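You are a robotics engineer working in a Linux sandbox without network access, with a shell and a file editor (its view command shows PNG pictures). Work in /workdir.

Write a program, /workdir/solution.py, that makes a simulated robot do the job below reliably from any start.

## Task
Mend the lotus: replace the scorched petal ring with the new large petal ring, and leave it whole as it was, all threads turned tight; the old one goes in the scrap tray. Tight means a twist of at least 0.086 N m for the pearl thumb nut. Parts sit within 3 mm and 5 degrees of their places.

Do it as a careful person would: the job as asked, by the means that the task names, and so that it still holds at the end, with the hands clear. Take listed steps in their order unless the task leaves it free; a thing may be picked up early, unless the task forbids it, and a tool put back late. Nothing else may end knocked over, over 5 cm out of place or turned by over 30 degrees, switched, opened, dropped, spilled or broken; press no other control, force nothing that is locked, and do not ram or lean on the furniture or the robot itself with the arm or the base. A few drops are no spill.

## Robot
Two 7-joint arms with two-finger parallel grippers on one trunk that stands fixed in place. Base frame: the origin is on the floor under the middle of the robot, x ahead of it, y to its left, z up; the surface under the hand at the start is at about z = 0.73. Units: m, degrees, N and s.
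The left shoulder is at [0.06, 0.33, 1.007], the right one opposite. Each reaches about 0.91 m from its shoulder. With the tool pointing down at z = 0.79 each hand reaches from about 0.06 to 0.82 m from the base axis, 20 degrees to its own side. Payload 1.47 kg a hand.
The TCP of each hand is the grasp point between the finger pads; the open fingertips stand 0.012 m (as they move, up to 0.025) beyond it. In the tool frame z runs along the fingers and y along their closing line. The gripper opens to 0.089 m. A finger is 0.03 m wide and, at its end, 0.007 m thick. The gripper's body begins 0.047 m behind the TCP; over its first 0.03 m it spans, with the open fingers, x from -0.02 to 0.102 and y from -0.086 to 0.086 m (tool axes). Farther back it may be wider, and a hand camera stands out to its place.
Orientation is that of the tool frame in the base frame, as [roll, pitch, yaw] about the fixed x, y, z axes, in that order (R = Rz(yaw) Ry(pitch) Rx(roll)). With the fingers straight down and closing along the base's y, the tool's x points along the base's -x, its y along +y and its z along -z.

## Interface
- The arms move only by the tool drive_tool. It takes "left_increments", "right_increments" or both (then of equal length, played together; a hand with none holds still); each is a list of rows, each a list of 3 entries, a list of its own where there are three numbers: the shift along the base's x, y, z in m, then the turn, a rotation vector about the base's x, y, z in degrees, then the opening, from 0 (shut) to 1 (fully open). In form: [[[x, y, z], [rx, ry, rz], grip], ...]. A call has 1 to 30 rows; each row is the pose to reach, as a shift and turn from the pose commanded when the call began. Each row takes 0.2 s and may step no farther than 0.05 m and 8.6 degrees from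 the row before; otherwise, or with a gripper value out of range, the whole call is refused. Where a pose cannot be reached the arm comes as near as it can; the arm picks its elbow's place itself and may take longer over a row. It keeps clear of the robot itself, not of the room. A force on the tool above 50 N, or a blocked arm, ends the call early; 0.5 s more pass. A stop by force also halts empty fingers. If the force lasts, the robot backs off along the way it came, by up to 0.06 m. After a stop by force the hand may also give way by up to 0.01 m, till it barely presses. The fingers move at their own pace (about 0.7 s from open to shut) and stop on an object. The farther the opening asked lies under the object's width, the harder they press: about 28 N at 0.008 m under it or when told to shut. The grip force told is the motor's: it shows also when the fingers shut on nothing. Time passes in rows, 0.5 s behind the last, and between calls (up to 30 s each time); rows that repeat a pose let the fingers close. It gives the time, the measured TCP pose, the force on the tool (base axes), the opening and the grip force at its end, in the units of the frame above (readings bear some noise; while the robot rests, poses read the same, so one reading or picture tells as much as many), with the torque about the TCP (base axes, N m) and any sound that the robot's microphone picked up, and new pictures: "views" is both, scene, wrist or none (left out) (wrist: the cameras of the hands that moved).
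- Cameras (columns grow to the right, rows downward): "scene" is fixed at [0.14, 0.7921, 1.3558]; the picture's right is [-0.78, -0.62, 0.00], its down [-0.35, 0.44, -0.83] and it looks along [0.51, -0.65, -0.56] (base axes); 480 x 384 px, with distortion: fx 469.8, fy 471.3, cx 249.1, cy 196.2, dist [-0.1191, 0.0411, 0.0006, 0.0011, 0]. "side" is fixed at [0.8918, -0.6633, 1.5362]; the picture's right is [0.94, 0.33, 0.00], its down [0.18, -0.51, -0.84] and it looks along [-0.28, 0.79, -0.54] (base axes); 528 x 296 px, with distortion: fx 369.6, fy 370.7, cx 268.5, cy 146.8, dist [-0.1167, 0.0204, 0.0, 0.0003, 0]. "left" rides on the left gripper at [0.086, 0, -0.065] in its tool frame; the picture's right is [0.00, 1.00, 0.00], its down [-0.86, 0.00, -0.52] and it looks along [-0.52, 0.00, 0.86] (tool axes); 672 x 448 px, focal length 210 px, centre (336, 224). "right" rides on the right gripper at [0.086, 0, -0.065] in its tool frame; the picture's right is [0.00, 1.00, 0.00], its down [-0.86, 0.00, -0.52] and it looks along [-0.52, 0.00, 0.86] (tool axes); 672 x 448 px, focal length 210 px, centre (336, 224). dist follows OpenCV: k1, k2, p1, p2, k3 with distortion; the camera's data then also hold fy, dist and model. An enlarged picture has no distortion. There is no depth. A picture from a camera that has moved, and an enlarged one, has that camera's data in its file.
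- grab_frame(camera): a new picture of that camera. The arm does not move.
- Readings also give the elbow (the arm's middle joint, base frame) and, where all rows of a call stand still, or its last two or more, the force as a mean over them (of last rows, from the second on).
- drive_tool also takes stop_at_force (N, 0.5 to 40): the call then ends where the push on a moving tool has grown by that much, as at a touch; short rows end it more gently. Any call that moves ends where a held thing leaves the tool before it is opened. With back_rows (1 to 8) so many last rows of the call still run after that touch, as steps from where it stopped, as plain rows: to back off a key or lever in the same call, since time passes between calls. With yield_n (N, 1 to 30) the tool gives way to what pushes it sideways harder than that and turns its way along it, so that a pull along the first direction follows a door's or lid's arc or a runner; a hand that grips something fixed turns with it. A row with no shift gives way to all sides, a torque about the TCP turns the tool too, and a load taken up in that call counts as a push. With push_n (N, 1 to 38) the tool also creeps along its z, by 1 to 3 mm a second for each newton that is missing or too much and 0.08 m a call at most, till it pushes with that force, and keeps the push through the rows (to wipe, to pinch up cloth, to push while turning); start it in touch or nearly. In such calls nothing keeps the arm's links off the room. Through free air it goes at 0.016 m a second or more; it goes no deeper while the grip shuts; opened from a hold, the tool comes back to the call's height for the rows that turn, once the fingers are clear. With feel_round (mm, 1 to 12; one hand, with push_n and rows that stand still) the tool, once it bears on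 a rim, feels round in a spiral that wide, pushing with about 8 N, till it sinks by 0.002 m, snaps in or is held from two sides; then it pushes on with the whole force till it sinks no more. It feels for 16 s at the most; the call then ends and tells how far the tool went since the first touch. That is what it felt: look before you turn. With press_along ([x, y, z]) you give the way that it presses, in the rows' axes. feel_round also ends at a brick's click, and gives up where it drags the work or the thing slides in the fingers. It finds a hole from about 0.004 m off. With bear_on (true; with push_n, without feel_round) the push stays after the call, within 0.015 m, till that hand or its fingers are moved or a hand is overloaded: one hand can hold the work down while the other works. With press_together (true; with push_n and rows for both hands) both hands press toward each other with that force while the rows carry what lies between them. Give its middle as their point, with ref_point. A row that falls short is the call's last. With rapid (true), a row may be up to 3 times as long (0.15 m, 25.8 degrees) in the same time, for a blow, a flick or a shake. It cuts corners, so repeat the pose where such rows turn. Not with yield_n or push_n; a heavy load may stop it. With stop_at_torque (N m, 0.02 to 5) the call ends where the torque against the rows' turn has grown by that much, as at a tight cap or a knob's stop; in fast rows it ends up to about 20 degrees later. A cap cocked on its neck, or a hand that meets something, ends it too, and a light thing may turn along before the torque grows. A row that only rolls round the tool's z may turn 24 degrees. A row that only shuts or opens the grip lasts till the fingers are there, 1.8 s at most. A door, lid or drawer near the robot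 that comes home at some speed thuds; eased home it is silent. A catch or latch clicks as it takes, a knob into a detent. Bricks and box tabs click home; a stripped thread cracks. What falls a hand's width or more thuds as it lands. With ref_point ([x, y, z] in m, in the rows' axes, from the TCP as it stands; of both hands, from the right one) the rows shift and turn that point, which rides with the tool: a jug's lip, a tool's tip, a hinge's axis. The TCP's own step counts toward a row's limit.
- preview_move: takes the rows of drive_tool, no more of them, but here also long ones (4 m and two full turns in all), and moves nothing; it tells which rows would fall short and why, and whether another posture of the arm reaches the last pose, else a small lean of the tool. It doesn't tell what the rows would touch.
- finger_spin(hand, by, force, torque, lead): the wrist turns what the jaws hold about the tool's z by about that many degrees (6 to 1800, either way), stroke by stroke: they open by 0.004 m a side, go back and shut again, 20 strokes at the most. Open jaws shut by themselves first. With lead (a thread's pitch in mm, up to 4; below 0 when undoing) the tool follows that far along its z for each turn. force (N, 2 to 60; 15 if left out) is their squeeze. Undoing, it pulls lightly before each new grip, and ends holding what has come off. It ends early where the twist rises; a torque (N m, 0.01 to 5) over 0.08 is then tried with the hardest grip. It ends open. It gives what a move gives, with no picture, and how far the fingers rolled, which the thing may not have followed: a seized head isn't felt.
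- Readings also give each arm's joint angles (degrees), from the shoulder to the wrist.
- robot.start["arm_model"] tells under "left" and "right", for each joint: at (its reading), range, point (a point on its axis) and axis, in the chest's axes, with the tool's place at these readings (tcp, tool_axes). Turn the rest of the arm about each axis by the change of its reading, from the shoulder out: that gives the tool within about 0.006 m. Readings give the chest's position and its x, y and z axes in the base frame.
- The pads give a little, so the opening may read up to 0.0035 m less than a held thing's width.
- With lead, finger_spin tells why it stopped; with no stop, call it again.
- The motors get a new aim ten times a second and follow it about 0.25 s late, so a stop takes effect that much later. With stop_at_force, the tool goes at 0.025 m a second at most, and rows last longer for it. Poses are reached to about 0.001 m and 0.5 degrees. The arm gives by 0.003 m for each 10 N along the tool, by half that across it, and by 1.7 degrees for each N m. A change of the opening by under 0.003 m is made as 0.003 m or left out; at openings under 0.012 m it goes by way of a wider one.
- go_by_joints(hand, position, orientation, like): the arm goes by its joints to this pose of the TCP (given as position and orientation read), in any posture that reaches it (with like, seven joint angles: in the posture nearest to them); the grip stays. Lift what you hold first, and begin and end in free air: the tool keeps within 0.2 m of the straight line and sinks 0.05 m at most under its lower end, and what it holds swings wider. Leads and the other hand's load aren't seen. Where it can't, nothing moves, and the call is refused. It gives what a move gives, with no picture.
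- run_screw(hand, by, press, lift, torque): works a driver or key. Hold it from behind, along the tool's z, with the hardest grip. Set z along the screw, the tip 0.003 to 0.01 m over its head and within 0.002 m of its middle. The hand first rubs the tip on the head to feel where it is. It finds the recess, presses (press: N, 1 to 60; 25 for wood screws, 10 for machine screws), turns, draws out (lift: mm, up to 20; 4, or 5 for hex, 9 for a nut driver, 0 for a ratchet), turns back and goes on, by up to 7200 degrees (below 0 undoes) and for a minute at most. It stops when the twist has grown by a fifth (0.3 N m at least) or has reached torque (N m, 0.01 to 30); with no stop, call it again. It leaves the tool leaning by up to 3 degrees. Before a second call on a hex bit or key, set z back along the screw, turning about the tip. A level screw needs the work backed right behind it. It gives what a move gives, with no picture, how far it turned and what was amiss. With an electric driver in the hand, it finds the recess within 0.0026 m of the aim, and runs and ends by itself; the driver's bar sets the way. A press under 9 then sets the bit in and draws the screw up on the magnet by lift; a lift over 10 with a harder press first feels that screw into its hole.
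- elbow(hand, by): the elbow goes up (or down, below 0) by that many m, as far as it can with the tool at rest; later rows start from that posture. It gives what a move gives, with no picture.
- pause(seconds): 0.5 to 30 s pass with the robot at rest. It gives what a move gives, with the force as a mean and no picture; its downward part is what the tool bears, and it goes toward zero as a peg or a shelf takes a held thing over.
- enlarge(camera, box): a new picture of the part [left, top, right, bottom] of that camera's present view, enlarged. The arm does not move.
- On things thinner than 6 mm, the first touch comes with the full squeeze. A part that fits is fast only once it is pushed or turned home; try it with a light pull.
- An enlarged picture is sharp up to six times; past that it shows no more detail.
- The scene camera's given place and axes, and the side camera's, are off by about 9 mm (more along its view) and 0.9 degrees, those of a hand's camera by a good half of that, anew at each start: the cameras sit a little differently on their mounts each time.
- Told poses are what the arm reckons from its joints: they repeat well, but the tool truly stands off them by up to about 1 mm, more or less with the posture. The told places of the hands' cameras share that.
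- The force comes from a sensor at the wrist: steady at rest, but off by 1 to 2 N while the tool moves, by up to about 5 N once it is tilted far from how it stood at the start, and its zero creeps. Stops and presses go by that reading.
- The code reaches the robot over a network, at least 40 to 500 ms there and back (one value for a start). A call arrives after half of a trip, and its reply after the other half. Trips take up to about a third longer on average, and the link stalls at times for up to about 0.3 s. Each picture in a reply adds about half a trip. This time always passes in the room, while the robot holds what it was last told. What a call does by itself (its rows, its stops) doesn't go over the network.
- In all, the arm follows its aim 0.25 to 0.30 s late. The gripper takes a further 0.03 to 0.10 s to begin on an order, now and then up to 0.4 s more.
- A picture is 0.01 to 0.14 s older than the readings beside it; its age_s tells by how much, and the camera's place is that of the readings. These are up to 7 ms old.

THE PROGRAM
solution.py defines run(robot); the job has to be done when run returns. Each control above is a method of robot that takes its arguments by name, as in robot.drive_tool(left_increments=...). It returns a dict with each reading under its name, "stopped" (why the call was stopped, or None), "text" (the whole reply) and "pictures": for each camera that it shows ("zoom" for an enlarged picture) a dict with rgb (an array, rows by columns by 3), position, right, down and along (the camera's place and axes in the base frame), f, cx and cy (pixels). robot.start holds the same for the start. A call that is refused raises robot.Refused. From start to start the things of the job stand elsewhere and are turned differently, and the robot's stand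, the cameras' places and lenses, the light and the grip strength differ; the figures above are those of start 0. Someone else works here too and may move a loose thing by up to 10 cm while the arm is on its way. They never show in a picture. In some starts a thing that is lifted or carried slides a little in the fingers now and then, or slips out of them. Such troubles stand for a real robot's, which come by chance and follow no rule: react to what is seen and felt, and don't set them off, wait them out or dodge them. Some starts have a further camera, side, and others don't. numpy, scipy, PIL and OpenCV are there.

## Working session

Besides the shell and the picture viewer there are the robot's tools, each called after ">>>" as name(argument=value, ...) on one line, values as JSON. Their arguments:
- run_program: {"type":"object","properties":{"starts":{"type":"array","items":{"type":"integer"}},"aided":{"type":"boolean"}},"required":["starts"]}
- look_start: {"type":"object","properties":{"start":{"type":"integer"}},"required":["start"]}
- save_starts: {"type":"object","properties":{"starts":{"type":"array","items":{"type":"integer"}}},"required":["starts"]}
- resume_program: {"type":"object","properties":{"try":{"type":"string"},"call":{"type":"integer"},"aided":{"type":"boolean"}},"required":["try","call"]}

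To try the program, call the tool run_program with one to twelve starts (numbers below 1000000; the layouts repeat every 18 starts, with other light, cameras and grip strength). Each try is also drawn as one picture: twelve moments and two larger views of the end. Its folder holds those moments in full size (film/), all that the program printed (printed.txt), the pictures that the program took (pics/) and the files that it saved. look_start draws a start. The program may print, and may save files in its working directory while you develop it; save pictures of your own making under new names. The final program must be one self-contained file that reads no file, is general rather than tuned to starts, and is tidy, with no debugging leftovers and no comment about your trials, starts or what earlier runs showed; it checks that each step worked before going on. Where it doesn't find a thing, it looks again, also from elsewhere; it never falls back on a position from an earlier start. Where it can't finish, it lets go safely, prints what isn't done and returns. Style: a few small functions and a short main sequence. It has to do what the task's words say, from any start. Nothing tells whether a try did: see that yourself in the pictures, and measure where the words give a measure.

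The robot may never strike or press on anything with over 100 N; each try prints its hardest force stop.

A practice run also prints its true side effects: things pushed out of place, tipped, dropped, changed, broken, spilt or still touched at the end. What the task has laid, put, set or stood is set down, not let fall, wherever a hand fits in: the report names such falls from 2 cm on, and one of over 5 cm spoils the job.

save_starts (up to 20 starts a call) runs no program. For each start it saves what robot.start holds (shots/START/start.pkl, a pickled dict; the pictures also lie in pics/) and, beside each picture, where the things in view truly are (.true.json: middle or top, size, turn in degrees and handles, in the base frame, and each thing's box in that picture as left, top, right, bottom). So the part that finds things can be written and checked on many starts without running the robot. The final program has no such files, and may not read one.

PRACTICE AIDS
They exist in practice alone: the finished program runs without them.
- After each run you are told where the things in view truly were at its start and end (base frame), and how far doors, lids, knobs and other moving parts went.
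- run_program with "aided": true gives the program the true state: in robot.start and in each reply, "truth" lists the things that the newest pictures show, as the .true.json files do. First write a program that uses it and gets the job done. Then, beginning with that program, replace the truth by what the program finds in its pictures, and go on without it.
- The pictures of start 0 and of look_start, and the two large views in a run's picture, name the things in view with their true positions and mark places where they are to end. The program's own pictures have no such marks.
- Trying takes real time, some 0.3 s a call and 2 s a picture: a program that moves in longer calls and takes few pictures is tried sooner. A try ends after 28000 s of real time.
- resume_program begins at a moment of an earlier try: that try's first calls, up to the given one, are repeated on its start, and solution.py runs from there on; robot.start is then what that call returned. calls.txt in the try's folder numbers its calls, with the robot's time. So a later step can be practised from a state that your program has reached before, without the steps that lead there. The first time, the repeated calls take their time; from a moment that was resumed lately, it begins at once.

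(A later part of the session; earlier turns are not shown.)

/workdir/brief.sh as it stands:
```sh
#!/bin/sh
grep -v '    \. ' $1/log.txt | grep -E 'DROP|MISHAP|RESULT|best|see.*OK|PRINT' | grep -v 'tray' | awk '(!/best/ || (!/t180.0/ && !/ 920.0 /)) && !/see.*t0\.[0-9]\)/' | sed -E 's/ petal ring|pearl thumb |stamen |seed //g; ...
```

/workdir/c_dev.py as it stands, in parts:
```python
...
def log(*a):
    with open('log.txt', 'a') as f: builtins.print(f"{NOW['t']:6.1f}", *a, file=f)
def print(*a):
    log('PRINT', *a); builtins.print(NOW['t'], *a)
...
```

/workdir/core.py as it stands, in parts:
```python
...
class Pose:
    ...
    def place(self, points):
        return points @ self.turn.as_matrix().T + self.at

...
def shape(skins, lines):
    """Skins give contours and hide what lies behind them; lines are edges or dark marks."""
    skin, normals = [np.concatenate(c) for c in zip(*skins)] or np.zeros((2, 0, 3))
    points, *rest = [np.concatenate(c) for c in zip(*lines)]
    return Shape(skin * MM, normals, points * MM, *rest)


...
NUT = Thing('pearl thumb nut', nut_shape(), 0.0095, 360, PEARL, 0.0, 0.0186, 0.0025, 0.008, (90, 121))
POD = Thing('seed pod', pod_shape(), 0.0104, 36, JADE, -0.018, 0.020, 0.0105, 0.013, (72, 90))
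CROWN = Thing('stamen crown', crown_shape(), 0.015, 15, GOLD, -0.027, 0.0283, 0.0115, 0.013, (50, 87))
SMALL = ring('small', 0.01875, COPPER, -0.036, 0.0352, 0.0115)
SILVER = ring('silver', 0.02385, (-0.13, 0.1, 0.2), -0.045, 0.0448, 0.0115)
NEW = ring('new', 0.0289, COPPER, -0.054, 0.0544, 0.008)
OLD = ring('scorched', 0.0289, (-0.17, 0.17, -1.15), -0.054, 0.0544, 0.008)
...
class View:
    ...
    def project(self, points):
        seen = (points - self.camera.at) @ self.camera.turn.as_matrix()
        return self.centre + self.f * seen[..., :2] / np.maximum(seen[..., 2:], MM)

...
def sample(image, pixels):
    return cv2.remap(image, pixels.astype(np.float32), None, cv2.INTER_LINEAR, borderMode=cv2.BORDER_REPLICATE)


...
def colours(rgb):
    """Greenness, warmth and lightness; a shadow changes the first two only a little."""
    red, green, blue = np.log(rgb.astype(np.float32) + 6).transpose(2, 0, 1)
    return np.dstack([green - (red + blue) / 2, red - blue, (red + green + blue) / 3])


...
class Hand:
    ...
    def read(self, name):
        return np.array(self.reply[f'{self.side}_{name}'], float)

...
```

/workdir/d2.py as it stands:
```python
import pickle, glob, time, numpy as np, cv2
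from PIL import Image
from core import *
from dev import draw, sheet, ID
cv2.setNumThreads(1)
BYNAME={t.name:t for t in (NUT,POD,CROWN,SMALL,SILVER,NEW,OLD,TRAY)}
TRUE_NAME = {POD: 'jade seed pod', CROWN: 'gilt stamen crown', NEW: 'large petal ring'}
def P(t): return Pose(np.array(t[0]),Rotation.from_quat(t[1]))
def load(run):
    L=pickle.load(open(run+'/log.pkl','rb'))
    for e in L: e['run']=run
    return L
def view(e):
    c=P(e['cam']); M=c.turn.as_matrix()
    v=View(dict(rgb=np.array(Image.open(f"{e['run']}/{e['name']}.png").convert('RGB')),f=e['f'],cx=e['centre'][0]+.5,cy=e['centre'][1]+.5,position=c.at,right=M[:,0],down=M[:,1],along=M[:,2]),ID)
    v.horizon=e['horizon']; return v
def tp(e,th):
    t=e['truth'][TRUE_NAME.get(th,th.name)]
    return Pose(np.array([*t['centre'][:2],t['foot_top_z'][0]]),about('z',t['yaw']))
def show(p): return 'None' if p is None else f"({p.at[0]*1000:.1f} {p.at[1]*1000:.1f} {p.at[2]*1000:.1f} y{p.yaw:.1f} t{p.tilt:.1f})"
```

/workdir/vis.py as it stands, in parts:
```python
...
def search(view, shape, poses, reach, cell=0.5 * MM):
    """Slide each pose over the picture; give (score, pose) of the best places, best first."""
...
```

```bash
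cd /workdir && awk '$1>1060 && $1<1125' runs/022_start6/log.txt | cut -c1-190 | grep -v wide | head -60
```

```text
1062.0     . d 2 [0.5136 0.0522 0.9203] [179.8 -0.1 179.9] [0.2 -0.8 0.3] 0.0597 0.1  
1065.3     . d 11 [0.5127 0.0527 0.7837] [179.9 0.0 -139.2] [0.3 -0.9 -0.3] 0.0597 0.1 [24, 27, 8, 114, -6, 40, -104] 
1065.3   see 152 silver petal ring OK 0.69 (512.9 53.5 749.1 y18.4 t179.7) ERR -0.1 -0.5 19.1 yaw 0.4 truetilt 180 n=12 1.2s
1068.1     . d 1 [0.5132 0.0539 0.7847] [-180.0 0.1 -139.2] [0.5 -0.7 -0.1] 0.0597 0.1  
1070.1     . d 6 [0.5131 0.0536 0.7569] [-180.0 0.1 -139.3] [0.6 -0.7 0.0] 0.0597 0.1  
1072.5     . d 2 [0.5132 0.0538 0.7572] [-179.9 0.2 -139.3] [0.8 -0.8 2.0] 0.0435 17.3  STOP stopped in row 2 (left hand): the held thing left the tool; the commanded pose is now the measure
1073.8     . d 1 [0.5129 0.0537 0.7693] [180.0 0.2 -139.3] [0.4 -1.0 -0.3] 0.0416 0.0  STOP stopped in row 1 (left hand): the held thing left the tool; the commanded pose is now the measured
1073.8 PRINT the silver petal ring slipped out of the fingers; trying again
1073.8 > recover silver petal ring
1075.2     . d 2 [0.5129 0.0537 0.7693] [180.0 0.2 -139.3] [0.4 -1.1 -0.6] 0.0568 0.0  
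1077.9     . d 9 [0.5125 0.0535 1.0797] [180.0 0.2 -139.3] [0.4 -0.9 -0.4] 0.0568 0.1 [21, 11, 12, 86, -2, 84, -106] 
1080.8 > clear silver petal ring
1084.7     . d 11 [0.5975 0.0797 0.8933] [-180.0 -0.2 -170.3] [0.7 -0.7 -0.2] 0.0568 0.0 [22, 28, 4, 92, -2, 60, -144] 
1084.7   see 153 silver petal ring NO 0.24 (591.1 78.3 799.7 y0.6 t8.1) ERR 75.7 24.5 69.7 yaw -17.4 truetilt 180 n=11 2.1s
1088.3     . d 1 [0.5975 0.0797 0.8934] [-180.0 -0.2 -170.3] [0.5 -0.8 -0.2] 0.0568 0.1  
1088.3   see 154 silver petal ring NO 0.23 (588.3 77.6 803.0 y-0.0 t1.6) ERR 74.1 23.4 73.0 yaw -18.0 truetilt 180 n=209 5.4s
1097.0     . d 9 [0.5977 0.0805 0.8932] [180.0 -0.3 -109.9] [0.6 -0.6 -0.2] 0.0568 0.0 [28, 27, -4, 92, 2, 60, -87] 
1097.0   see 155 silver petal ring NO 0.24 (594.7 70.3 804.9 y0.5 t3.7) ERR 81.3 16.1 74.9 yaw -17.5 truetilt 180 n=209 5.1s
1097.0   best (512.6 53.4 920.0 y-0.0 t180.0) twist 31 z [ 0.  0. -1.] awk 0 0.1s
1097.0 > survey
1106.3     . d 14 [0.5126 0.0541 0.92] [180.0 0.0 180.0] [0.6 -0.8 0.2] 0.0568 0.1 [25, 14, 7, 108, -2, 59, -147] 
1106.3   see 157 silver petal ring OK 0.73 (513.8 53.1 747.2 y18.6 t179.6) ERR -0.3 -1.0 17.2 yaw 0.6 truetilt 180 n=22 1.3s
1106.3   best (513.8 53.1 920.0 y-0.0 t180.0) twist 31 z [ 0.  0. -1.] awk 0 0.1s
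1106.3 > survey
1110.2     . d 1 [0.5133 0.0528 0.9198] [180.0 0.0 -179.9] [0.7 -0.9 0.0] 0.0568 0.0  
1110.2 > pick_up silver petal ring
1110.2   best (513.7 53.0 754.6 y41.1 t180.0) twist 72 z [ 0.  0. -1.] awk 4 0.2s
1112.5     . d 2 [0.5135 0.053 0.9199] [180.0 0.1 -179.9] [0.6 -0.9 0.1] 0.0597 0.1  
1115.6     . d 11 [0.5141 0.0532 0.7851] [-179.9 0.0 -138.8] [0.8 -0.6 0.1] 0.0597 0.0 [31, 26, 0, 114, 0, 40, -107] 
1115.6   see 159 silver petal ring OK 0.70 (514.0 53.1 749.3 y18.6 t179.8) ERR -0.1 -1.0 19.3 yaw 0.6 truetilt 180 n=12 1.2s
1118.4     . d 1 [0.5136 0.0536 0.7848] [-180.0 0.0 -138.8] [0.7 -0.8 -0.2] 0.0597 0.1  
1120.5     . d 6 [0.5138 0.053 0.7569] [-180.0 0.0 -138.8] [0.7 -0.9 0.0] 0.0597 0.1  
1122.6     . d 2 [0.5139 0.0528 0.7572] [-180.0 0.0 -138.8] [0.3 -0.4 1.0] 0.0441 5.8  STOP stopped in row 2 (left hand): the held thing left the tool; the commanded pose is now the measured
1122.6 PRINT the fingers missed the silver petal ring; trying again
1122.6 > recover silver petal ring
1124.5     . d 2 [0.5143 0.0526 0.7597] [-179.8 0.1 -138.7] [0.5 -0.7 -0.1] 0.0568 0.1  
```

```bash
cd /workdir && cat > st1.py <<'E'
import glob,re,sys
for f in sorted(glob.glob('runs/*/log.txt')):
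    L=open(f).read().split('\n')
    for i,l in enumerate(L):
        if '> pick_up' in l and 'ring' in l:
            seg=L[i:i+22]
            see=[s for s in seg if ' see ' in s]
            if not see: continue
            m=re.search(r'\(([-\d.]+) ([-\d.]+) ([-\d.]+) y([-\d.]+) t([\d.]+)\)',see[0])
            if not m or float(m[5])<35: continue
            j=seg.index(see[0]); rest=[s for s in seg[j+1:j+8]]
            print(f.split('/')[1], l.split('>')[1][9:16], m[0])
            for s in rest:
                if 'recover' in s or 'survey' in s: break
                print('      ',re.sub(r'stopped in.*hand\)','',s)[:135])
E
python st1.py | grep -v ' 0.[012] *$' | cut -c1-140 | head -120
```

```text
015_start1 silver  (503.2 -133.5 748.5 y31.0 t179.9)
        703.4     . d 2 [0.4946 -0.1354 0.7574] [180.0 20.1 -171.5] [-0.3 0.4 3.5] 0.0432 17.9 
        704.3     . d 1 [0.495 -0.1347 0.7673] [179.9 20.0 -171.5] [-0.4 -0.4 -0.3] 0.0432 17.9 
        704.3 > park
        704.3   best (480.0 -14.0 920.0 y-0.0 t180.0) twist 39 z [ 0.  0. -1.] awk 0
015_start10 scorche (348.8 71.4 749.6 y5.5 t175.4)
        749.0     . d 2 [0.3464 0.0638 0.7555] [179.9 14.9 -106.8] [0.4 -0.3 0.7] 0.0544 18.0 
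        749.9     . d 1 [0.3463 0.0644 0.7668] [179.9 14.9 -106.8] [0.4 -0.3 0.3] 0.0544 18.6 
        749.9 > park
        749.9   best (406.0 204.0 920.0 y15.0 t180.0) twist 35 z [ 0.  0. -1.] awk 0
015_start5 new pet (465.3 76.4 754.3 y23.9 t167.7)
        367.9     . d 2 [0.4656 0.0881 0.756] [-180.0 19.9 91.5] [-0.7 0.3 3.2] 0.0543 18.1 
        368.7     . d 1 [0.4643 0.0886 0.767] [-179.9 19.9 91.6] [-0.5 -0.2 0.1] 0.0543 18.6 
        368.7 > park
        368.7   best (392.0 16.0 920.0 y-15.0 t180.0) twist 28 z [ 0. -0. -1.] awk 1
015_start8 small p (394.4 103.4 748.7 y12.3 t179.2)
        711.9     . d 2 [0.3872 0.0989 0.7579] [179.9 20.0 -145.3] [0.4 0.7 1.5] 0.0336 17.9 
        712.8     . d 1 [0.3867 0.0988 0.7688] [-179.9 20.0 -145.2] [-0.2 0.7 -0.3] 0.0336 18.5 
        712.8 > park
        712.8   best (398.0 216.0 920.0 y15.0 t180.0) twist 34 z [ 0.  0. -1.] awk 0
015_start8 silver  (398.0 167.0 748.4 y29.0 t179.7)
        781.8     . d 6 [0.3898 0.1657 0.7615] [-180.0 20.0 -173.7] [-0.5 0.7 -0.3] 0.0595 0.1 TOUCH
        781.8 MISHAP the fingers met something on the way to the silver petal ring
015_start8 silver  (398.5 167.2 748.5 y28.8 t179.8)
        798.0     . d 2 [0.3897 0.167 0.7568] [-180.0 19.9 -173.7] [-1.7 2.5 7.3] 0.0432 2.9 
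        798.0 MISHAP the fingers missed the silver petal ring
015_start8 silver  (398.1 168.0 748.5 y28.4 t179.7)
        817.1     . d 2 [0.3898 0.1674 0.7572] [179.9 20.0 -174.2] [0.0 1.4 3.9] 0.0432 27.7 
        818.1     . d 1 [0.3903 0.1669 0.768] [-180.0 20.0 -174.1] [0.1 0.4 0.0] 0.0432 27.2 
        818.1 > park
        818.1   best (326.0 22.0 920.0 y-15.0 t180.0) twist 34 z [ 0. -0. -1.] awk 0
015_start9 new pet (463.5 -57.0 749.1 y25.7 t179.7)
       1074.3     . d 2 [0.4552 -0.0584 0.7576] [179.8 19.9 -176.6] [0.1 -0.5 4.7] 0.0528 26.7 
       1075.5     . d 1 [0.4553 -0.0572 0.7662] [179.9 20.0 -176.6] [-0.2 -0.3 -0.7] 0.048 0.2 STOP : the held thing left the tool; the comm
       1075.5 MISHAP the new petal ring slipped out of the fingers
015_start9 new pet (466.5 -56.9 749.4 y24.9 t179.7)
       1099.6     . d 2 [0.4588 -0.0583 0.7574] [179.8 20.2 -177.7] [-0.4 -0.6 4.4] 0.0528 27.5 
       1100.9     . d 1 [0.4581 -0.0573 0.7673] [-180.0 19.9 -177.6] [-0.1 -0.1 -0.2] 0.0516 0.0 STOP : the held thing left the tool; the co
       1100.9 MISHAP the new petal ring slipped out of the fingers
015_start9 new pet (466.7 -54.1 750.0 y24.2 t179.6)
       1124.7     . d 2 [0.4592 -0.0549 0.7573] [179.8 20.2 -178.4] [-1.5 1.5 5.6] 0.0524 26.6 
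       1125.9     . d 1 [0.4578 -0.0551 0.7667] [-179.9 20.1 -178.3] [-0.6 -0.4 -0.1] 0.0516 0.0 STOP : the held thing left the tool; the co
       1125.9 MISHAP the new petal ring slipped out of the fingers
015_start9 new pet (467.6 -54.2 750.0 y23.3 t179.6)
       1150.4     . d 2 [0.4589 -0.0548 0.7573] [-180.0 19.9 -179.1] [-0.3 0.2 0.9] 0.0512 0.0 STOP : the held thing left the tool; the comm
       1150.4 MISHAP the fingers missed the new petal ring
015_start9 new pet (473.0 -55.0 749.9 y21.4 t179.7)
       1174.8     . d 2 [0.4648 -0.0555 0.7584] [179.8 20.2 179.0] [0.2 -0.4 0.8] 0.0512 0.1 STOP : the held thing left the tool; the comman
       1174.8 MISHAP the fingers missed the new petal ring
015_start9 new pet (471.6 -47.4 751.7 y24.1 t179.9)
       1191.6 MISHAP the new petal ring is no longer where it was
015_start9 scorche (354.7 16.6 749.8 y15.9 t179.4)
       1260.5     . d 2 [0.3464 0.0175 0.7581] [-179.8 20.0 173.4] [-0.9 1.0 3.1] 0.052 25.2 STOP : the held thing left the tool; the comman
       1261.7 MISHAP the scorched petal ring slipped out of the fingers
015_start9 scorche (355.7 16.6 750.1 y16.5 t179.2)
       1294.9     . d 2 [0.3477 0.0168 0.7572] [-179.7 19.8 174.1] [-2.6 1.4 8.4] 0.0524 26.2 
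       1296.1     . d 1 [0.3472 0.0183 0.7656] [179.8 19.9 174.0] [-0.3 0.1 -0.7] 0.0516 0.2 STOP : the held thing left the tool; the comman
       1296.1 MISHAP the scorched petal ring slipped out of the fingers
015_start9 scorche (358.2 16.9 750.1 y17.1 t179.3)
       1331.9     . d 2 [0.3499 0.0173 0.7563] [-179.6 19.9 174.5] [-1.0 -0.7 4.5] 0.0552 1.7 
       1331.9 MISHAP the fingers missed the scorched petal ring
015_start9 scorche (363.2 14.9 750.0 y16.5 t179.3)
       1365.7     . d 7 [0.3556 0.0159 0.7547] [-179.7 20.0 174.0] [0.1 0.0 -0.2] 0.0692 0.3 
       1368.4     . d 2 [0.3546 0.0149 0.7569] [180.0 19.7 174.1] [-0.4 -0.4 1.5] 0.0524 2.0 STOP : the held thing left the tool; the comman
       1368.4 MISHAP the fingers missed the scorched petal ring
015_start9 scorche (363.7 13.8 750.0 y17.2 t179.3)
       1403.2     . d 2 [0.3555 0.0131 0.7569] [180.0 20.2 174.6] [-0.7 0.5 3.3] 0.0528 2.5 STOP : the held thing left the tool; the command
       1403.2 MISHAP the fingers missed the scorched petal ring
015_start9 scorche (363.9 12.5 750.2 y17.8 t179.2)
       1435.9     . d 2 [0.3558 0.0131 0.7555] [-179.9 20.1 175.2] [-4.0 2.6 9.6] 0.06 5.8 
       1435.9 MISHAP the fingers missed the scorched petal ring
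017_start17 new pet (591.6 380.6 750.7 y8.8 t179.5)
        379.6     . d 2 [0.5945 0.3822 0.7579] [-180.0 20.1 -148.7] [-1.3 0.5 4.6] 0.0543 18.1  
        380.5     . d 1 [0.5931 0.3813 0.7669] [180.0 20.0 -148.7] [-0.3 0.0 -0.6] 0.0543 17.9  
        380.5 > park
        380.5   best (396.0 294.0 920.0 y15.0 t180.0) twist 21 z [ 0.  0. -1.] awk 1 0.0s
022_start13 silver  (308.5 18.3 749.1 y46.2 t179.4)
        630.0     . d 2 [0.3073 0.0191 0.7599] [-179.9 20.0 -21.2] [0.5 1.6 -0.2] 0.0445 17.1  
        631.5     . d 1 [0.3066 0.0194 0.7712] [-179.9 19.9 -21.2] [0.4 1.4 -1.0] 0.0416 0.0  STOP : the held thing left the tool; the comma
        631.5 PRINT the silver petal ring slipped out of the fingers; trying again
022_start13 silver  (304.3 22.1 748.8 y7.4 t179.4)
        678.8     . d 2 [0.3109 0.0198 0.7581] [-180.0 4.9 164.8] [0.1 1.2 3.4] 0.0437 16.0  
        679.7     . d 1 [0.3102 0.0206 0.7693] [180.0 5.0 164.7] [0.7 0.1 -0.2] 0.0416 0.0  STOP : the held thing left the tool; the command
        679.7 PRINT the silver petal ring slipped out of the fingers; trying again
022_start13 silver  (293.0 62.5 749.3 y3.3 t179.7)
        783.0     . d 2 [0.2926 0.0617 0.76] [179.8 20.2 25.6] [0.8 1.5 3.5] 0.0437 19.8  
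        783.9     . d 1 [0.2916 0.0623 0.7703] [179.7 20.1 25.6] [0.3 1.0 -1.2] 0.0416 0.1  STOP : the held thing left the tool; the command
        783.9 PRINT the silver petal ring slipped out of the fingers; trying again
022_start13 silver  (289.9 61.3 748.8 y48.3 t179.5)
        834.2     . d 2 [0.2959 0.0637 0.7581] [-180.0 4.9 -154.1] [0.0 0.9 2.8] 0.0437 16.8  
        835.4     . d 1 [0.2953 0.0642 0.7693] [-179.9 4.9 -154.0] [0.6 -0.1 -0.4] 0.0416 0.0  STOP : the held thing left the tool; the comm
        835.4 PRINT the silver petal ring slipped out of the fingers; trying again
022_start13 silver  (306.8 100.4 749.2 y8.7 t179.3)
        933.6     . d 2 [0.3051 0.1003 0.7591] [179.9 20.1 -14.2] [0.4 1.1 -0.4] 0.0445 17.2  
        934.5     . d 1 [0.3049 0.1007 0.7704] [179.9 20.1 -14.2] [0.4 1.1 -1.3] 0.0437 14.4  
        934.5 > park
        934.5   best (446.0 218.0 920.0 y-165.0 t180.0) twist 211 z [-0. -0. -1.] awk 18 0.1s
022_start16 small p (566.2 54.0 749.3 y11.9 t179.7)
        447.0     . d 2 [0.5661 0.054 0.7563] [180.0 -0.1 -145.5] [-0.2 0.5 0.2] 0.0351 18.8  
        447.8     . d 1 [0.5657 0.0545 0.7686] [180.0 -0.1 -145.5] [-0.4 0.4 -0.1] 0.0351 19.5  
        447.8 > park
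        447.8   best (450.0 10.0 920.0 y30.0 t180.0) twist 69 z [ 0.  0. -1.] awk 3 0.0s
022_start16 small p (384.9 52.1 749.3 y7.5 t179.3)
        484.3     . d 2 [0.3837 0.0532 0.7589] [180.0 20.1 -60.2] [-0.1 0.6 -0.1] 0.0351 16.4  
        485.1     . d 1 [0.3833 0.0537 0.7708] [179.9 20.1 -60.2] [-0.2 0.7 -0.3] 0.0351 17.1  
        485.1 > park
        485.1   best (432.0 -24.0 920.0 y120.0 t180.0) twist 164 z [-0.  0. -1.] awk 13 0.0s
022_start6 silver  (512.9 53.5 749.1 y18.4 t179.7)
       1072.5     . d 2 [0.5132 0.0538 0.7572] [-179.9 0.2 -139.3] [0.8 -0.8 2.0] 0.0435 17.3  STOP : the held thing left the tool; the comm
       1073.8     . d 1 [0.5129 0.0537 0.7693] [180.0 0.2 -139.3] [0.4 -1.0 -0.3] 0.0416 0.0  STOP : the held thing left the tool; the comma
       1073.8 PRINT the silver petal ring slipped out of the fingers; trying again
022_start6 silver  (514.0 53.1 749.3 y18.6 t179.8)
       1122.6     . d 2 [0.5139 0.0528 0.7572] [-180.0 0.0 -138.8] [0.3 -0.4 1.0] 0.0441 5.8  STOP : the held thing left the tool; the comma
       1122.6 PRINT the fingers missed the silver petal ring; trying again
022_start6 silver  (484.9 83.9 749.5 y28.2 t179.8)
       1221.6     . d 2 [0.4868 0.084 0.7604] [179.9 20.2 -174.3] [0.9 -0.4 3.0] 0.0435 16.3  
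       1223.3     . d 1 [0.4866 0.084 0.7711] [179.7 20.1 -174.4] [0.7 -0.6 -0.2] 0.0416 0.0  STOP : the held thing left the tool; the comma
       1223.3 PRINT the silver petal ring slipped out of the fingers; trying again
022_start6 silver  (474.4 84.2 753.8 y29.1 t179.5)
       1278.2 PRINT the fingers missed the silver petal ring; trying again
```

```bash
cd /workdir && grep -nE ' 10(3[0-9]|4[0-9]|5[0-3])\.[0-9]' runs/022_start6/calls.txt | cut -c1-140 | head -20; head -3 runs/022_start6/calls.txt | cut -c1-200; ./brief.sh runs/022_start16 | tail -42 | cut -c1-120
```

```text
422:422 1033.3 s drive_tool
423:423 1033.7 s enlarge
424:424 1036.6 s drive_tool
425:425 1036.9 s enlarge
426:426 1044.4 s drive_tool
427:427 1044.8 s enlarge
428:428 1052.7 s drive_tool
429:429 1053.1 s grab_frame
1 4.8 s drive_tool
2 5.9 s drive_tool
3 8.4 s go_by_joints
 441.8   see 056 small OK 0.73 (566.2 54.0 749.3 y11.9 t179.7) tt 180 
 451.0   best (387.8 72.2 758.3 y75.0 t120.0) twist 113 awk 8 0.5s
 468.4   see 059 small OK 0.75 (382.2 53.0 747.6 y7.7 t179.1) tt 180 
 471.3   best (381.3 54.0 757.1 y120.2 t160.0) twist 161 awk 13 0.0s
 479.0   see 061 small OK 0.67 (384.9 52.1 749.3 y7.5 t179.3) tt 180 
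 488.3   best (417.1 -81.1 753.2 y75.0 t120.0) twist 124 awk 9 0.9s
 506.4 RESULT small ok 
 529.2 DROP silver flat
 558.2 RESULT silver ok 
 582.5 DROP scorched flat
 620.9   see 079 scorched OK 0.24 (564.2 30.5 729.3 y4.9 t1.2) tt 0 
 624.9   best (565.2 31.2 759.6 y27.4 t175.0) twist 58 awk 2 0.1s
 636.2 PRINT the fingers missed the scorched; trying again
 681.8   best (566.9 32.0 758.4 y27.4 t170.0) twist 58 awk 2 0.1s
 691.6 PRINT the fingers missed the scorched; trying again
 733.1   see 097 scorched OK 0.22 (564.0 30.8 729.0 y4.9 t1.9) tt 0 
 750.7 PRINT the scorched had to be pushed into the open; trying again
 792.4   see 105 scorched OK 0.24 (555.2 63.4 728.7 y37.2 t1.1) tt 0 
 796.3   best (550.1 66.3 758.1 y149.7 t160.0) twist 178 awk 14 0.2s
 810.1 PRINT the fingers missed the scorched; trying again
 857.0   best (550.6 64.4 758.2 y155.1 t160.0) twist 184 awk 15 0.1s
 872.0 PRINT the fingers missed the scorched; trying again
 939.4 PRINT the scorched had to be pushed into the open; trying again
 999.4 PRINT the fingers missed the scorched; trying again
1039.8   see 140 scorched OK 0.23 (578.0 35.8 728.0 y15.5 t1.2) tt 0 
1052.9 PRINT the fingers missed the scorched; trying again
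1117.9 PRINT the scorched had to be pushed into the open; trying again
1166.7   best (567.1 64.0 758.2 y-114.6 t160.0) twist 273 awk 24 0.2s
1183.5 PRINT the fingers missed the scorched; trying again
1239.5 PRINT the fingers missed the scorched; trying again
1281.9   best (584.5 111.0 762.2 y70.0 t170.0) twist 93 awk 6 0.4s
1293.5 PRINT the scorched had to be pushed into the open; trying again
1339.2   best (557.6 35.4 759.1 y162.0 t175.0) twist 193 awk 16 0.2s
1353.1 PRINT the fingers missed the scorched; trying again
1409.3   see 194 scorched OK 0.21 (560.2 36.5 730.5 y4.5 t1.0) tt 0 
1414.8 PRINT the fingers missed the scorched; trying again
1461.5   best (549.6 -17.3 762.2 y80.0 t170.0) twist 115 awk 8 0.6s
1475.1 PRINT the scorched had to be pushed into the open; trying again
1518.2   best (562.9 66.1 758.7 y29.1 t175.0) twist 57 awk 2 0.1s
1522.2   see 211 scorched OK 0.22 (565.7 67.6 728.9 y6.5 t1.2) tt 0 
1527.4 PRINT the fingers missed the scorched; trying again
1527.4 PRINT RESULT scorched FAILED the fingers missed the scorched
```

```bash
cd /workdir && awk '$1>615 && $1<695' runs/022_start16/log.txt | cut -c1-170 | grep -v wide | head -40; awk '$1>560 && $1<583' runs/022_start16/log.txt | cut -c1-170
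```

```text
 620.9     . d 15 [0.5568 0.0473 0.9204] [-179.9 0.1 179.9] [-0.1 0.4 0.3] 0.0659 0.1 [29, 22, 1, 96, 0, 62, -150] 
 620.9   see 079 scorched petal ring OK 0.24 (564.2 30.5 729.3 y4.9 t1.2) ERR 13.0 -78.5 -0.7 yaw -12.1 truetilt 0 n=24 1.8s
 620.9   best (564.2 30.5 920.0 y-0.0 t180.0) twist 31 z [ 0.  0. -1.] awk 0 0.0s
 620.9 > survey
 624.9     . d 3 [0.5642 0.03 0.92] [-179.9 0.1 -179.7] [-0.6 0.5 0.1] 0.0659 0.1  
 624.9 > pick_up scorched petal ring
 624.9   best (565.2 31.2 759.6 y27.4 t175.0) twist 58 z [-0.08 -0.04 -1.  ] awk 2 0.1s
 626.5     . d 2 [0.564 0.0303 0.9199] [-179.9 0.1 -179.7] [-0.6 0.4 0.1] 0.0691 0.0  
 629.8     . d 9 [0.5657 0.0315 0.7903] [179.8 -5.0 -152.6] [-0.5 0.9 -0.1] 0.0691 0.1 [31, 37, -2, 95, 6, 51, -127] 
 629.8   see 081 scorched petal ring OK 0.23 (565.5 30.5 730.2 y4.9 t0.8) ERR 14.4 -78.6 0.2 yaw -12.1 truetilt 0 n=12 1.6s
 633.2     . d 1 [0.567 0.0308 0.7897] [179.8 -5.0 -152.6] [-0.3 0.7 0.3] 0.0691 0.1  
 635.0     . d 6 [0.5666 0.0316 0.76] [179.8 -5.0 -152.6] [-0.4 0.3 0.0] 0.0691 0.1  
 636.2     . d 2 [0.5666 0.0318 0.7599] [179.8 -5.0 -152.6] [-0.6 0.1 0.2] 0.0513 0.1  
 636.2 PRINT the fingers missed the scorched petal ring; trying again
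 636.2 > recover scorched petal ring
 637.5     . d 2 [0.5665 0.0318 0.7599] [179.8 -5.0 -152.6] [-0.7 0.2 0.1] 0.0659 0.0  
 640.1     . d 10 [0.5665 0.0314 1.0795] [179.8 -5.0 -152.6] [-0.1 0.3 0.0] 0.0659 0.1 [31, 28, -3, 60, 5, 95, -124] 
 641.7 > scrap scorched petal ring
 641.7   best (632.3 -41.6 920.0 y-0.0 t170.0) twist 33 z [ 0.17  0.   -0.98] awk 0 0.1s
 641.7 > survey
 645.8     . d 17 [0.6321 -0.0422 0.9199] [180.0 10.2 -179.7] [-0.7 0.3 -0.1] 0.0659 0.0 [34, 39, 0, 72, -7, 61, -142] 
 645.8   see 083 scrap tray OK 0.00 (664.7 -41.6 730.0 y-0.0 t0.0) ERR -2.3 -0.6 0.0 yaw 0.0 truetilt 0 n=37 0.6s
 650.2     . d 8 [0.648 0.0793 0.8931] [-180.0 0.1 -167.7] [-0.3 0.4 0.6] 0.0659 0.0  
 650.2   see 084 scorched petal ring NO 0.10 (654.9 86.4 792.9 y12.0 t16.2) ERR 101.2 -23.1 62.9 yaw -5.0 truetilt 0 n=12 2.5s
 653.8     . d 1 [0.648 0.0794 0.893] [-180.0 0.1 -167.7] [-0.2 0.2 0.5] 0.0659 0.0  
 653.8   see 085 scorched petal ring NO 0.09 (654.4 77.8 793.7 y1.2 t8.8) ERR 102.1 -32.0 63.7 yaw -15.8 truetilt 0 n=264 8.5s
 664.8     . d 9 [0.6475 0.0797 0.893] [180.0 0.0 -108.2] [-0.2 0.6 0.1] 0.0659 0.0 [30, 38, -10, 77, 7, 66, -89] 
 664.8   see 086 scorched petal ring NO 0.10 (654.9 82.9 792.2 y1.2 t8.3) ERR 103.8 -27.5 62.2 yaw -15.8 truetilt 0 n=264 8.5s
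 664.8   best (564.0 30.5 920.0 y-0.0 t180.0) twist 31 z [ 0.  0. -1.] awk 0 0.0s
 664.8 > survey
 677.2     . d 15 [0.5643 0.0306 0.9203] [-180.0 0.0 180.0] [-0.5 0.4 0.0] 0.0659 0.0 [29, 25, 2, 92, -1, 63, -149] 
 677.2   see 088 scorched petal ring OK 0.24 (564.3 30.8 728.3 y4.9 t0.4) ERR 13.4 -78.3 -1.7 yaw -12.1 truetilt 0 n=24 1.9s
 677.2   best (564.3 30.8 920.0 y-0.0 t180.0) twist 31 z [ 0.  0. -1.] awk 0 0.0s
 677.2 > survey
 681.8     . d 1 [0.5637 0.0313 0.919] [-180.0 0.0 180.0] [-0.4 0.2 0.4] 0.0659 0.0  
 681.8 > pick_up scorched petal ring
 681.8   best (566.9 32.0 758.4 y27.4 t170.0) twist 58 z [-0.15 -0.08 -0.98] awk 2 0.1s
 683.5     . d 2 [0.5637 0.0312 0.9192] [-180.0 0.0 180.0] [-0.3 0.2 0.4] 0.0691 0.1  
 686.1     . d 10 [0.5676 0.0323 0.7885] [-180.0 -9.9 -152.7] [-0.2 0.4 0.5] 0.0691 0.2 [28, 39, 0, 91, 10, 56, -131] 
 686.1   see 090 scorched petal ring OK 0.23 (565.2 30.7 729.3 y5.0 t0.4) ERR 14.1 -78.4 -0.7 yaw -12.0 truetilt 0 n=12 1.5s
 563.4     . d 2 [0.583 0.0575 0.9199] [-179.8 0.1 -179.8] [-0.2 0.4 -0.1] 0.0667 0.1  
 565.2     . d 5 [0.6471 0.0806 0.8924] [-179.9 -0.1 -168.2] [0.3 0.4 0.3] 0.0667 0.1  
 565.2   see 072 scorched petal ring OK 0.42 (648.0 79.9 785.6 y45.0 t0.1) ERR -0.0 -0.1 -0.4 yaw 0.0 truetilt 0 n=12 1.1s
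 565.2 > take_off scorched petal ring
 567.5     . d 2 [0.6481 0.0794 0.8932] [-179.9 0.0 -157.6] [-0.1 0.7 0.0] 0.0667 0.0  
 571.3     . d 16 [0.6476 0.08 0.8157] [-179.9 -0.1 -157.2] [-0.7 0.2 0.1] 0.0667 0.1 [26, 42, -5, 82, 4, 56, -136] 
 572.7     . d 2 [0.6476 0.0802 0.8157] [-179.9 -0.1 -157.2] [-0.7 0.5 0.4] 0.0543 17.9  
 576.2     . d 14 [0.6477 0.0793 0.8817] [-179.9 -0.1 -157.2] [-0.5 0.5 -0.3] 0.0543 17.7 [26, 38, -4, 78, 3, 64, -136] 
 578.7     . d 9 [0.5567 0.0477 0.9204] [180.0 -0.2 -174.4] [-0.3 0.6 0.0] 0.0543 17.6 [31, 22, -2, 96, 1, 62, -145] 
 580.0     . d 2 [0.5566 0.0477 0.9203] [179.8 0.2 -174.4] [0.1 0.3 0.3] 0.0659 0.0   heard: thud
 582.5 DROP scorched petal ring flat
 582.5 > recover scorched petal ring
```

```bash
cd /workdir && export OMP_NUM_THREADS=1 && cat g1.py && python g1.py 022_start16:78,79,81,88 
```

```text
import sys
from d2 import *
imgs=[]
for a in sys.argv[1:]:
    run,ids=a.split(':'); L=load('runs/'+run)
    for i in ids.split(','):
        e=L[int(i)]; v=view(e)
        if e['fits'] and 'thing' in e:
            s,at,q=e['fits'][-1]; imgs.append(draw(v,BYNAME[e['thing']].shape,P((at,q)),k=1)); print(a,i,round(s,2),show(P((at,q))))
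        else: imgs.append(v.rgb)
n=len(imgs); cols=min(3,n)
o=Image.new('RGB',(450*cols,300*((n+cols-1)//cols)))
for k,i in enumerate(imgs): o.paste(Image.fromarray(i).resize((450,300),Image.LANCZOS),(k%cols*450,k//cols*300))
o.save('v/g1.png')
022_start16:78,79,81,88 79 0.24 (564.2 30.5 729.3 y4.9 t1.2)
022_start16:78,79,81,88 81 0.23 (565.5 30.5 730.2 y4.9 t0.8)
022_start16:78,79,81,88 88 0.24 (564.3 30.8 728.3 y4.9 t0.4)
```

View /workdir/v/g1.png

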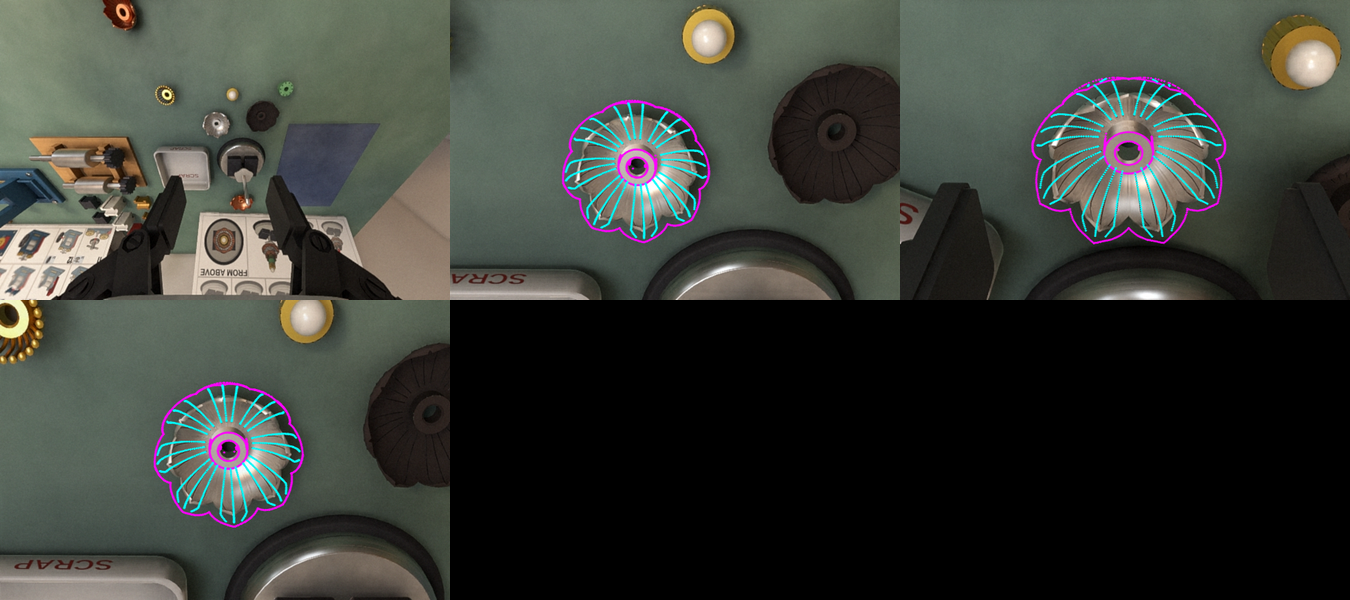

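```bash
cd /workdir && export OMP_NUM_THREADS=1 && cat d2.py && cat > st2.py <<'E'
from d2 import *
import glob, collections
ALL=[NUT,POD,CROWN,SMALL,SILVER,NEW,OLD]
rows=collections.defaultdict(list)
for r in sorted(glob.glob('runs/01[5-9]*')+glob.glob('runs/02*')):
    try: L=load(r)
    except Exception as e: continue
    for e in L:
        if e.get('ok') and e['fits'] and e['thing']!='scrap tray' and 'table' in e:
            th=BYNAME[e['thing']]; s,at,q=e['fits'][-1]; p=P((at,q)); v=view(e)
            shown = sample(colours(v.rgb), v.project(p.place(th.shape.skin[None, ::20]))).mean((0, 1))-e['table']
            rows[th.name].append((r[5:],e['name'][:3],s,*shown))
pickle.dump(dict(rows),open('v/col.pkl','wb'))
for k,v in rows.items():
    a=np.array([x[2:] for x in v]); print(k,len(a)); print(np.round(np.percentile(a,[0,2,10,50,90,98,100],axis=0).T,2))
E
python st2.py
```

```text
import pickle, glob, time, numpy as np, cv2
from PIL import Image
from core import *
from dev import draw, sheet, ID
cv2.setNumThreads(1)
BYNAME={t.name:t for t in (NUT,POD,CROWN,SMALL,SILVER,NEW,OLD,TRAY)}
TRUE_NAME = {POD: 'jade seed pod', CROWN: 'gilt stamen crown', NEW: 'large petal ring'}
def P(t): return Pose(np.array(t[0]),Rotation.from_quat(t[1]))
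def load(run):
    L=pickle.load(open(run+'/log.pkl','rb'))
    for e in L: e['run']=run
    return L
def view(e):
    c=P(e['cam']); M=c.turn.as_matrix()
    v=View(dict(rgb=np.array(Image.open(f"{e['run']}/{e['name']}.png").convert('RGB')),f=e['f'],cx=e['centre'][0]+.5,cy=e['centre'][1]+.5,position=c.at,right=M[:,0],down=M[:,1],along=M[:,2]),ID)
    v.horizon=e['horizon']; return v
def tp(e,th):
    t=e['truth'][TRUE_NAME.get(th,th.name)]
    return Pose(np.array([*t['centre'][:2],t['foot_top_z'][0]]),about('z',t['yaw']))
def show(p): return 'None' if p is None else f"({p.at[0]*1000:.1f} {p.at[1]*1000:.1f} {p.at[2]*1000:.1f} y{p.yaw:.1f} t{p.tilt:.1f})"
pearl thumb nut 333
[[ 0.45  0.49  0.62  0.73  0.8   0.83  0.86]
 [-0.02 -0.02 -0.01  0.01  0.17  0.21  0.21]
 [ 0.33  0.36  0.39  0.52  1.02  1.12  1.17]
 [-0.59 -0.39 -0.2   0.11  0.35  0.43  0.58]]
seed pod 305
[[ 0.45  0.5   0.55  0.7   0.8   0.82  0.84]
 [ 0.07  0.13  0.15  0.19  0.22  0.23  0.25]
 [-0.08 -0.07 -0.03  0.03  0.13  0.17  0.26]
 [-0.88 -0.63 -0.5  -0.17  0.06  0.2   0.4 ]]
stamen crown 185
[[ 0.46  0.5   0.56  0.6   0.67  0.69  0.73]
 [ 0.13  0.13  0.13  0.15  0.21  0.23  0.26]
 [ 0.83  0.93  0.98  1.12  1.34  1.36  1.37]
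 [-0.76 -0.69 -0.59 -0.36 -0.13 -0.03 -0.02]]
small petal ring 144
[[ 0.56  0.58  0.61  0.64  0.7   0.73  0.76]
 [-0.27 -0.26 -0.25 -0.23 -0.19 -0.15 -0.13]
 [ 0.81  0.89  1.16  1.24  1.29  1.33  1.4 ]
 [-0.91 -0.86 -0.78 -0.62 -0.46 -0.37 -0.23]]
silver petal ring 171
[[ 0.55  0.6   0.62  0.69  0.73  0.76  0.78]
 [-0.15 -0.14 -0.13 -0.12 -0.1  -0.09 -0.09]
 [ 0.03  0.05  0.06  0.11  0.15  0.17  0.19]
 [-0.28 -0.15 -0.06  0.15  0.31  0.41  0.53]]
new petal ring 163
[[ 0.46  0.52  0.56  0.65  0.72  0.73  0.74]
 [-0.24 -0.24 -0.23 -0.21 -0.18 -0.14 -0.13]
 [ 0.74  0.79  0.99  1.13  1.18  1.2   1.21]
 [-0.79 -0.64 -0.54 -0.37 -0.18 -0.07  0.01]]
scorched petal ring 130
[[ 0.21  0.22  0.24  0.39  0.47  0.51  0.55]
 [-0.2  -0.19 -0.18 -0.17 -0.09 -0.09 -0.09]
 [ 0.03  0.04  0.05  0.17  0.23  0.27  0.28]
 [-1.36 -1.33 -1.12 -0.88 -0.04  0.05  0.09]]
```

```bash
cd /workdir && awk '$1>774 && $1<810' runs/022_start6/log.txt | cut -c1-170 | grep -v wide | head -40;  awk '$1>1912 && $1<1927' runs/022_start6/log.txt | cut -c1-250; grep -m3 'scrap tray OK' runs/022_start6/log.txt; export OMP_NUM_THREADS=1; python g1.py 022_start6:125,127,128
```

```text
 774.8     . d 5 [0.6716 -0.0116 0.9201] [179.9 10.2 179.9] [0.1 -0.2 0.1] 0.0401 0.0  
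 774.8 > pick_up stamen crown
 774.8   best (707.5 -11.9 757.4 y-8.0 t165.0) twist 20 z [ 0.26 -0.04 -0.97] awk 2 1.2s
 778.1     . d 2 [0.6715 -0.0115 0.9198] [179.9 10.2 179.9] [0.2 -0.4 0.1] 0.0428 0.0  
 781.2     . d 11 [0.7078 -0.0117 0.7888] [-179.9 15.1 171.9] [-0.1 -0.3 0.9] 0.0428 0.1 [28, 55, 1, 68, -9, 43, -153] 
 781.2   see 127 stamen crown OK 0.59 (703.4 -11.2 753.5 y7.3 t179.9) ERR -0.6 -0.1 19.5 yaw 0.3 truetilt 180 n=12 1.2s
 784.0     . d 1 [0.7061 -0.0114 0.7874] [-179.9 14.9 172.5] [0.2 -0.5 0.5] 0.0428 0.1  
 786.1     . d 6 [0.7055 -0.0113 0.7608] [-179.9 14.8 172.4] [0.0 -0.4 0.6] 0.0428 0.1  
 792.1     . d 2 [0.7074 -0.0114 0.7624] [179.9 15.4 172.0] [3.4 -1.4 -0.3] 0.0312 16.3  
 793.2     . d 1 [0.7048 -0.0121 0.7713] [-179.9 15.1 172.5] [0.1 -0.6 -1.9] 0.0312 16.0  
 793.2 > park
 793.2   best (452.0 140.0 920.0 y-0.0 t180.0) twist 26 z [ 0.  0. -1.] awk 1 0.1s
 793.2 > survey
 797.9     . d 18 [0.4519 0.1404 0.9197] [-179.7 0.1 179.7] [0.4 -0.5 -1.6] 0.0312 15.9 [25, -4, 0, 129, 0, 54, -155] 
 797.9 > set_down
 797.9   best (484.6 -79.4 756.2 y45.0 t140.0) twist 89 z [-0.45 -0.45 -0.77] awk 5 1.4s
 804.8     . d 18 [0.4669 0.0417 0.9205] [179.9 -39.9 -124.9] [0.7 -0.3 -1.7] 0.0312 16.2 [20, 16, 0, 110, 41, 72, -125] 
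 807.7     . d 10 [0.4847 -0.0798 0.7718] [179.8 -40.3 -135.0] [0.1 -0.7 1.8] 0.0312 16.7 [29, 46, 3, 88, 42, 65, -129] 
 808.9     . d 14 [0.4843 -0.0793 0.7713] [179.8 -40.3 -135.0] [-0.2 -0.3 0.3] 0.0312 16.4 [29, 46, 3, 88, 41, 65, -129] TOUCH
 808.9 PRINT the stamen crown did not come to rest where it should; trying again
 808.9 > recover stamen crown
 808.9 > park
 808.9   best (472.0 -92.0 920.0 y45.0 t180.0) twist 91 z [ 0.  0. -1.] awk 6 0.0s
 808.9 > survey
1914.5     . d 18 [0.3891 -0.1595 0.9197] [-179.8 -20.1 -109.6] [0.8 -1.1 -0.2] 0.0543 18.1 [51, 18, 0, 105, 23, 48, -73] 
1916.8     . d 8 [0.3612 -0.2486 0.92] [-179.9 -3.7 -119.8] [1.0 -0.8 0.0] 0.0543 18.6  
1916.8   wide 275_wide
1916.8   see 276 scrap tray OK 0.00 (361.1 -245.9 730.0 y17.2 t0.0) ERR -0.9 -0.9 0.0 yaw 1.2 truetilt 0 n=37 1.0s
1916.8 > set_down
1916.8   best (360.2 -242.4 765.1 y105.0 t165.0) twist 167 z [ 0.07 -0.25 -0.97] awk 13 0.9s
1922.0     . d 14 [0.3611 -0.2482 0.9204] [-179.9 -3.6 -112.4] [1.1 -0.5 -0.1] 0.0543 18.8 [60, 37, 2, 74, 2, 67, -51] 
1922.0 PRINT the hand was held up on its way; trying again
1922.0 > recover scorched petal ring
1922.0 > park
1922.0   best (430.0 208.0 920.0 y105.0 t180.0) twist 123 z [-0.  0. -1.] awk 9 0.1s
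1922.0 > survey
1923.7     . d 18 [0.3612 -0.2482 0.9203] [-179.9 -3.6 -112.4] [1.3 -0.6 -0.1] 0.0543 18.7 [60, 37, 2, 73, 2, 67, -51] 
1923.7 PRINT the hand was held up on its way; trying again
1923.7 > recover scorched petal ring
1923.7 > park
1923.7   best (430.0 208.0 920.0 y105.0 t180.0) twist 123 z [-0.  0. -1.] awk 9 0.2s
1923.7 > survey
1925.3     . d 18 [0.3612 -0.2482 0.9204] [-179.9 -3.6 -112.4] [1.2 -0.6 0.0] 0.0543 17.9 [60, 37, 2, 73, 2, 67, -51] 
1925.3 PRINT the hand was held up on its way; trying again
1925.3 > recover scorched petal ring
1925.3 > park
1925.3   best (430.0 208.0 920.0 y105.0 t180.0) twist 123 z [-0.  0. -1.] awk 9 0.1s
1925.3 > survey
1926.8     . d 18 [0.3612 -0.2482 0.9204] [-179.9 -3.6 -112.4] [1.1 -0.6 0.0] 0.0543 18.3 [60, 37, 2, 73, 2, 67, -51] 
1926.8 PRINT the hand was held up on its way; trying again
1926.8 > recover scorched petal ring
1926.8 > park
1926.8   best (430.0 208.0 920.0 y105.0 t180.0) twist 123 z [-0.  0. -1.] awk 9 0.1s
1926.8 > survey
  35.7   see 008 scrap tray OK 0.00 (696.0 22.9 730.0 y76.1 t0.0) ERR -0.0 -2.1 0.0 yaw 0.1 truetilt 0 n=37 0.6s
1836.6   see 267 scrap tray OK 0.00 (361.0 -248.2 730.0 y17.2 t0.0) ERR -1.0 -3.2 0.0 yaw 1.2 truetilt 0 n=37 0.9s
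1916.8   see 276 scrap tray OK 0.00 (361.1 -245.9 730.0 y17.2 t0.0) ERR -0.9 -0.9 0.0 yaw 1.2 truetilt 0 n=37 1.0s
022_start6:125,127,128 125 0.5 (704.9 -11.5 749.5 y7.0 t179.2)
022_start6:125,127,128 127 0.59 (703.4 -11.2 753.5 y7.3 t179.9)
```

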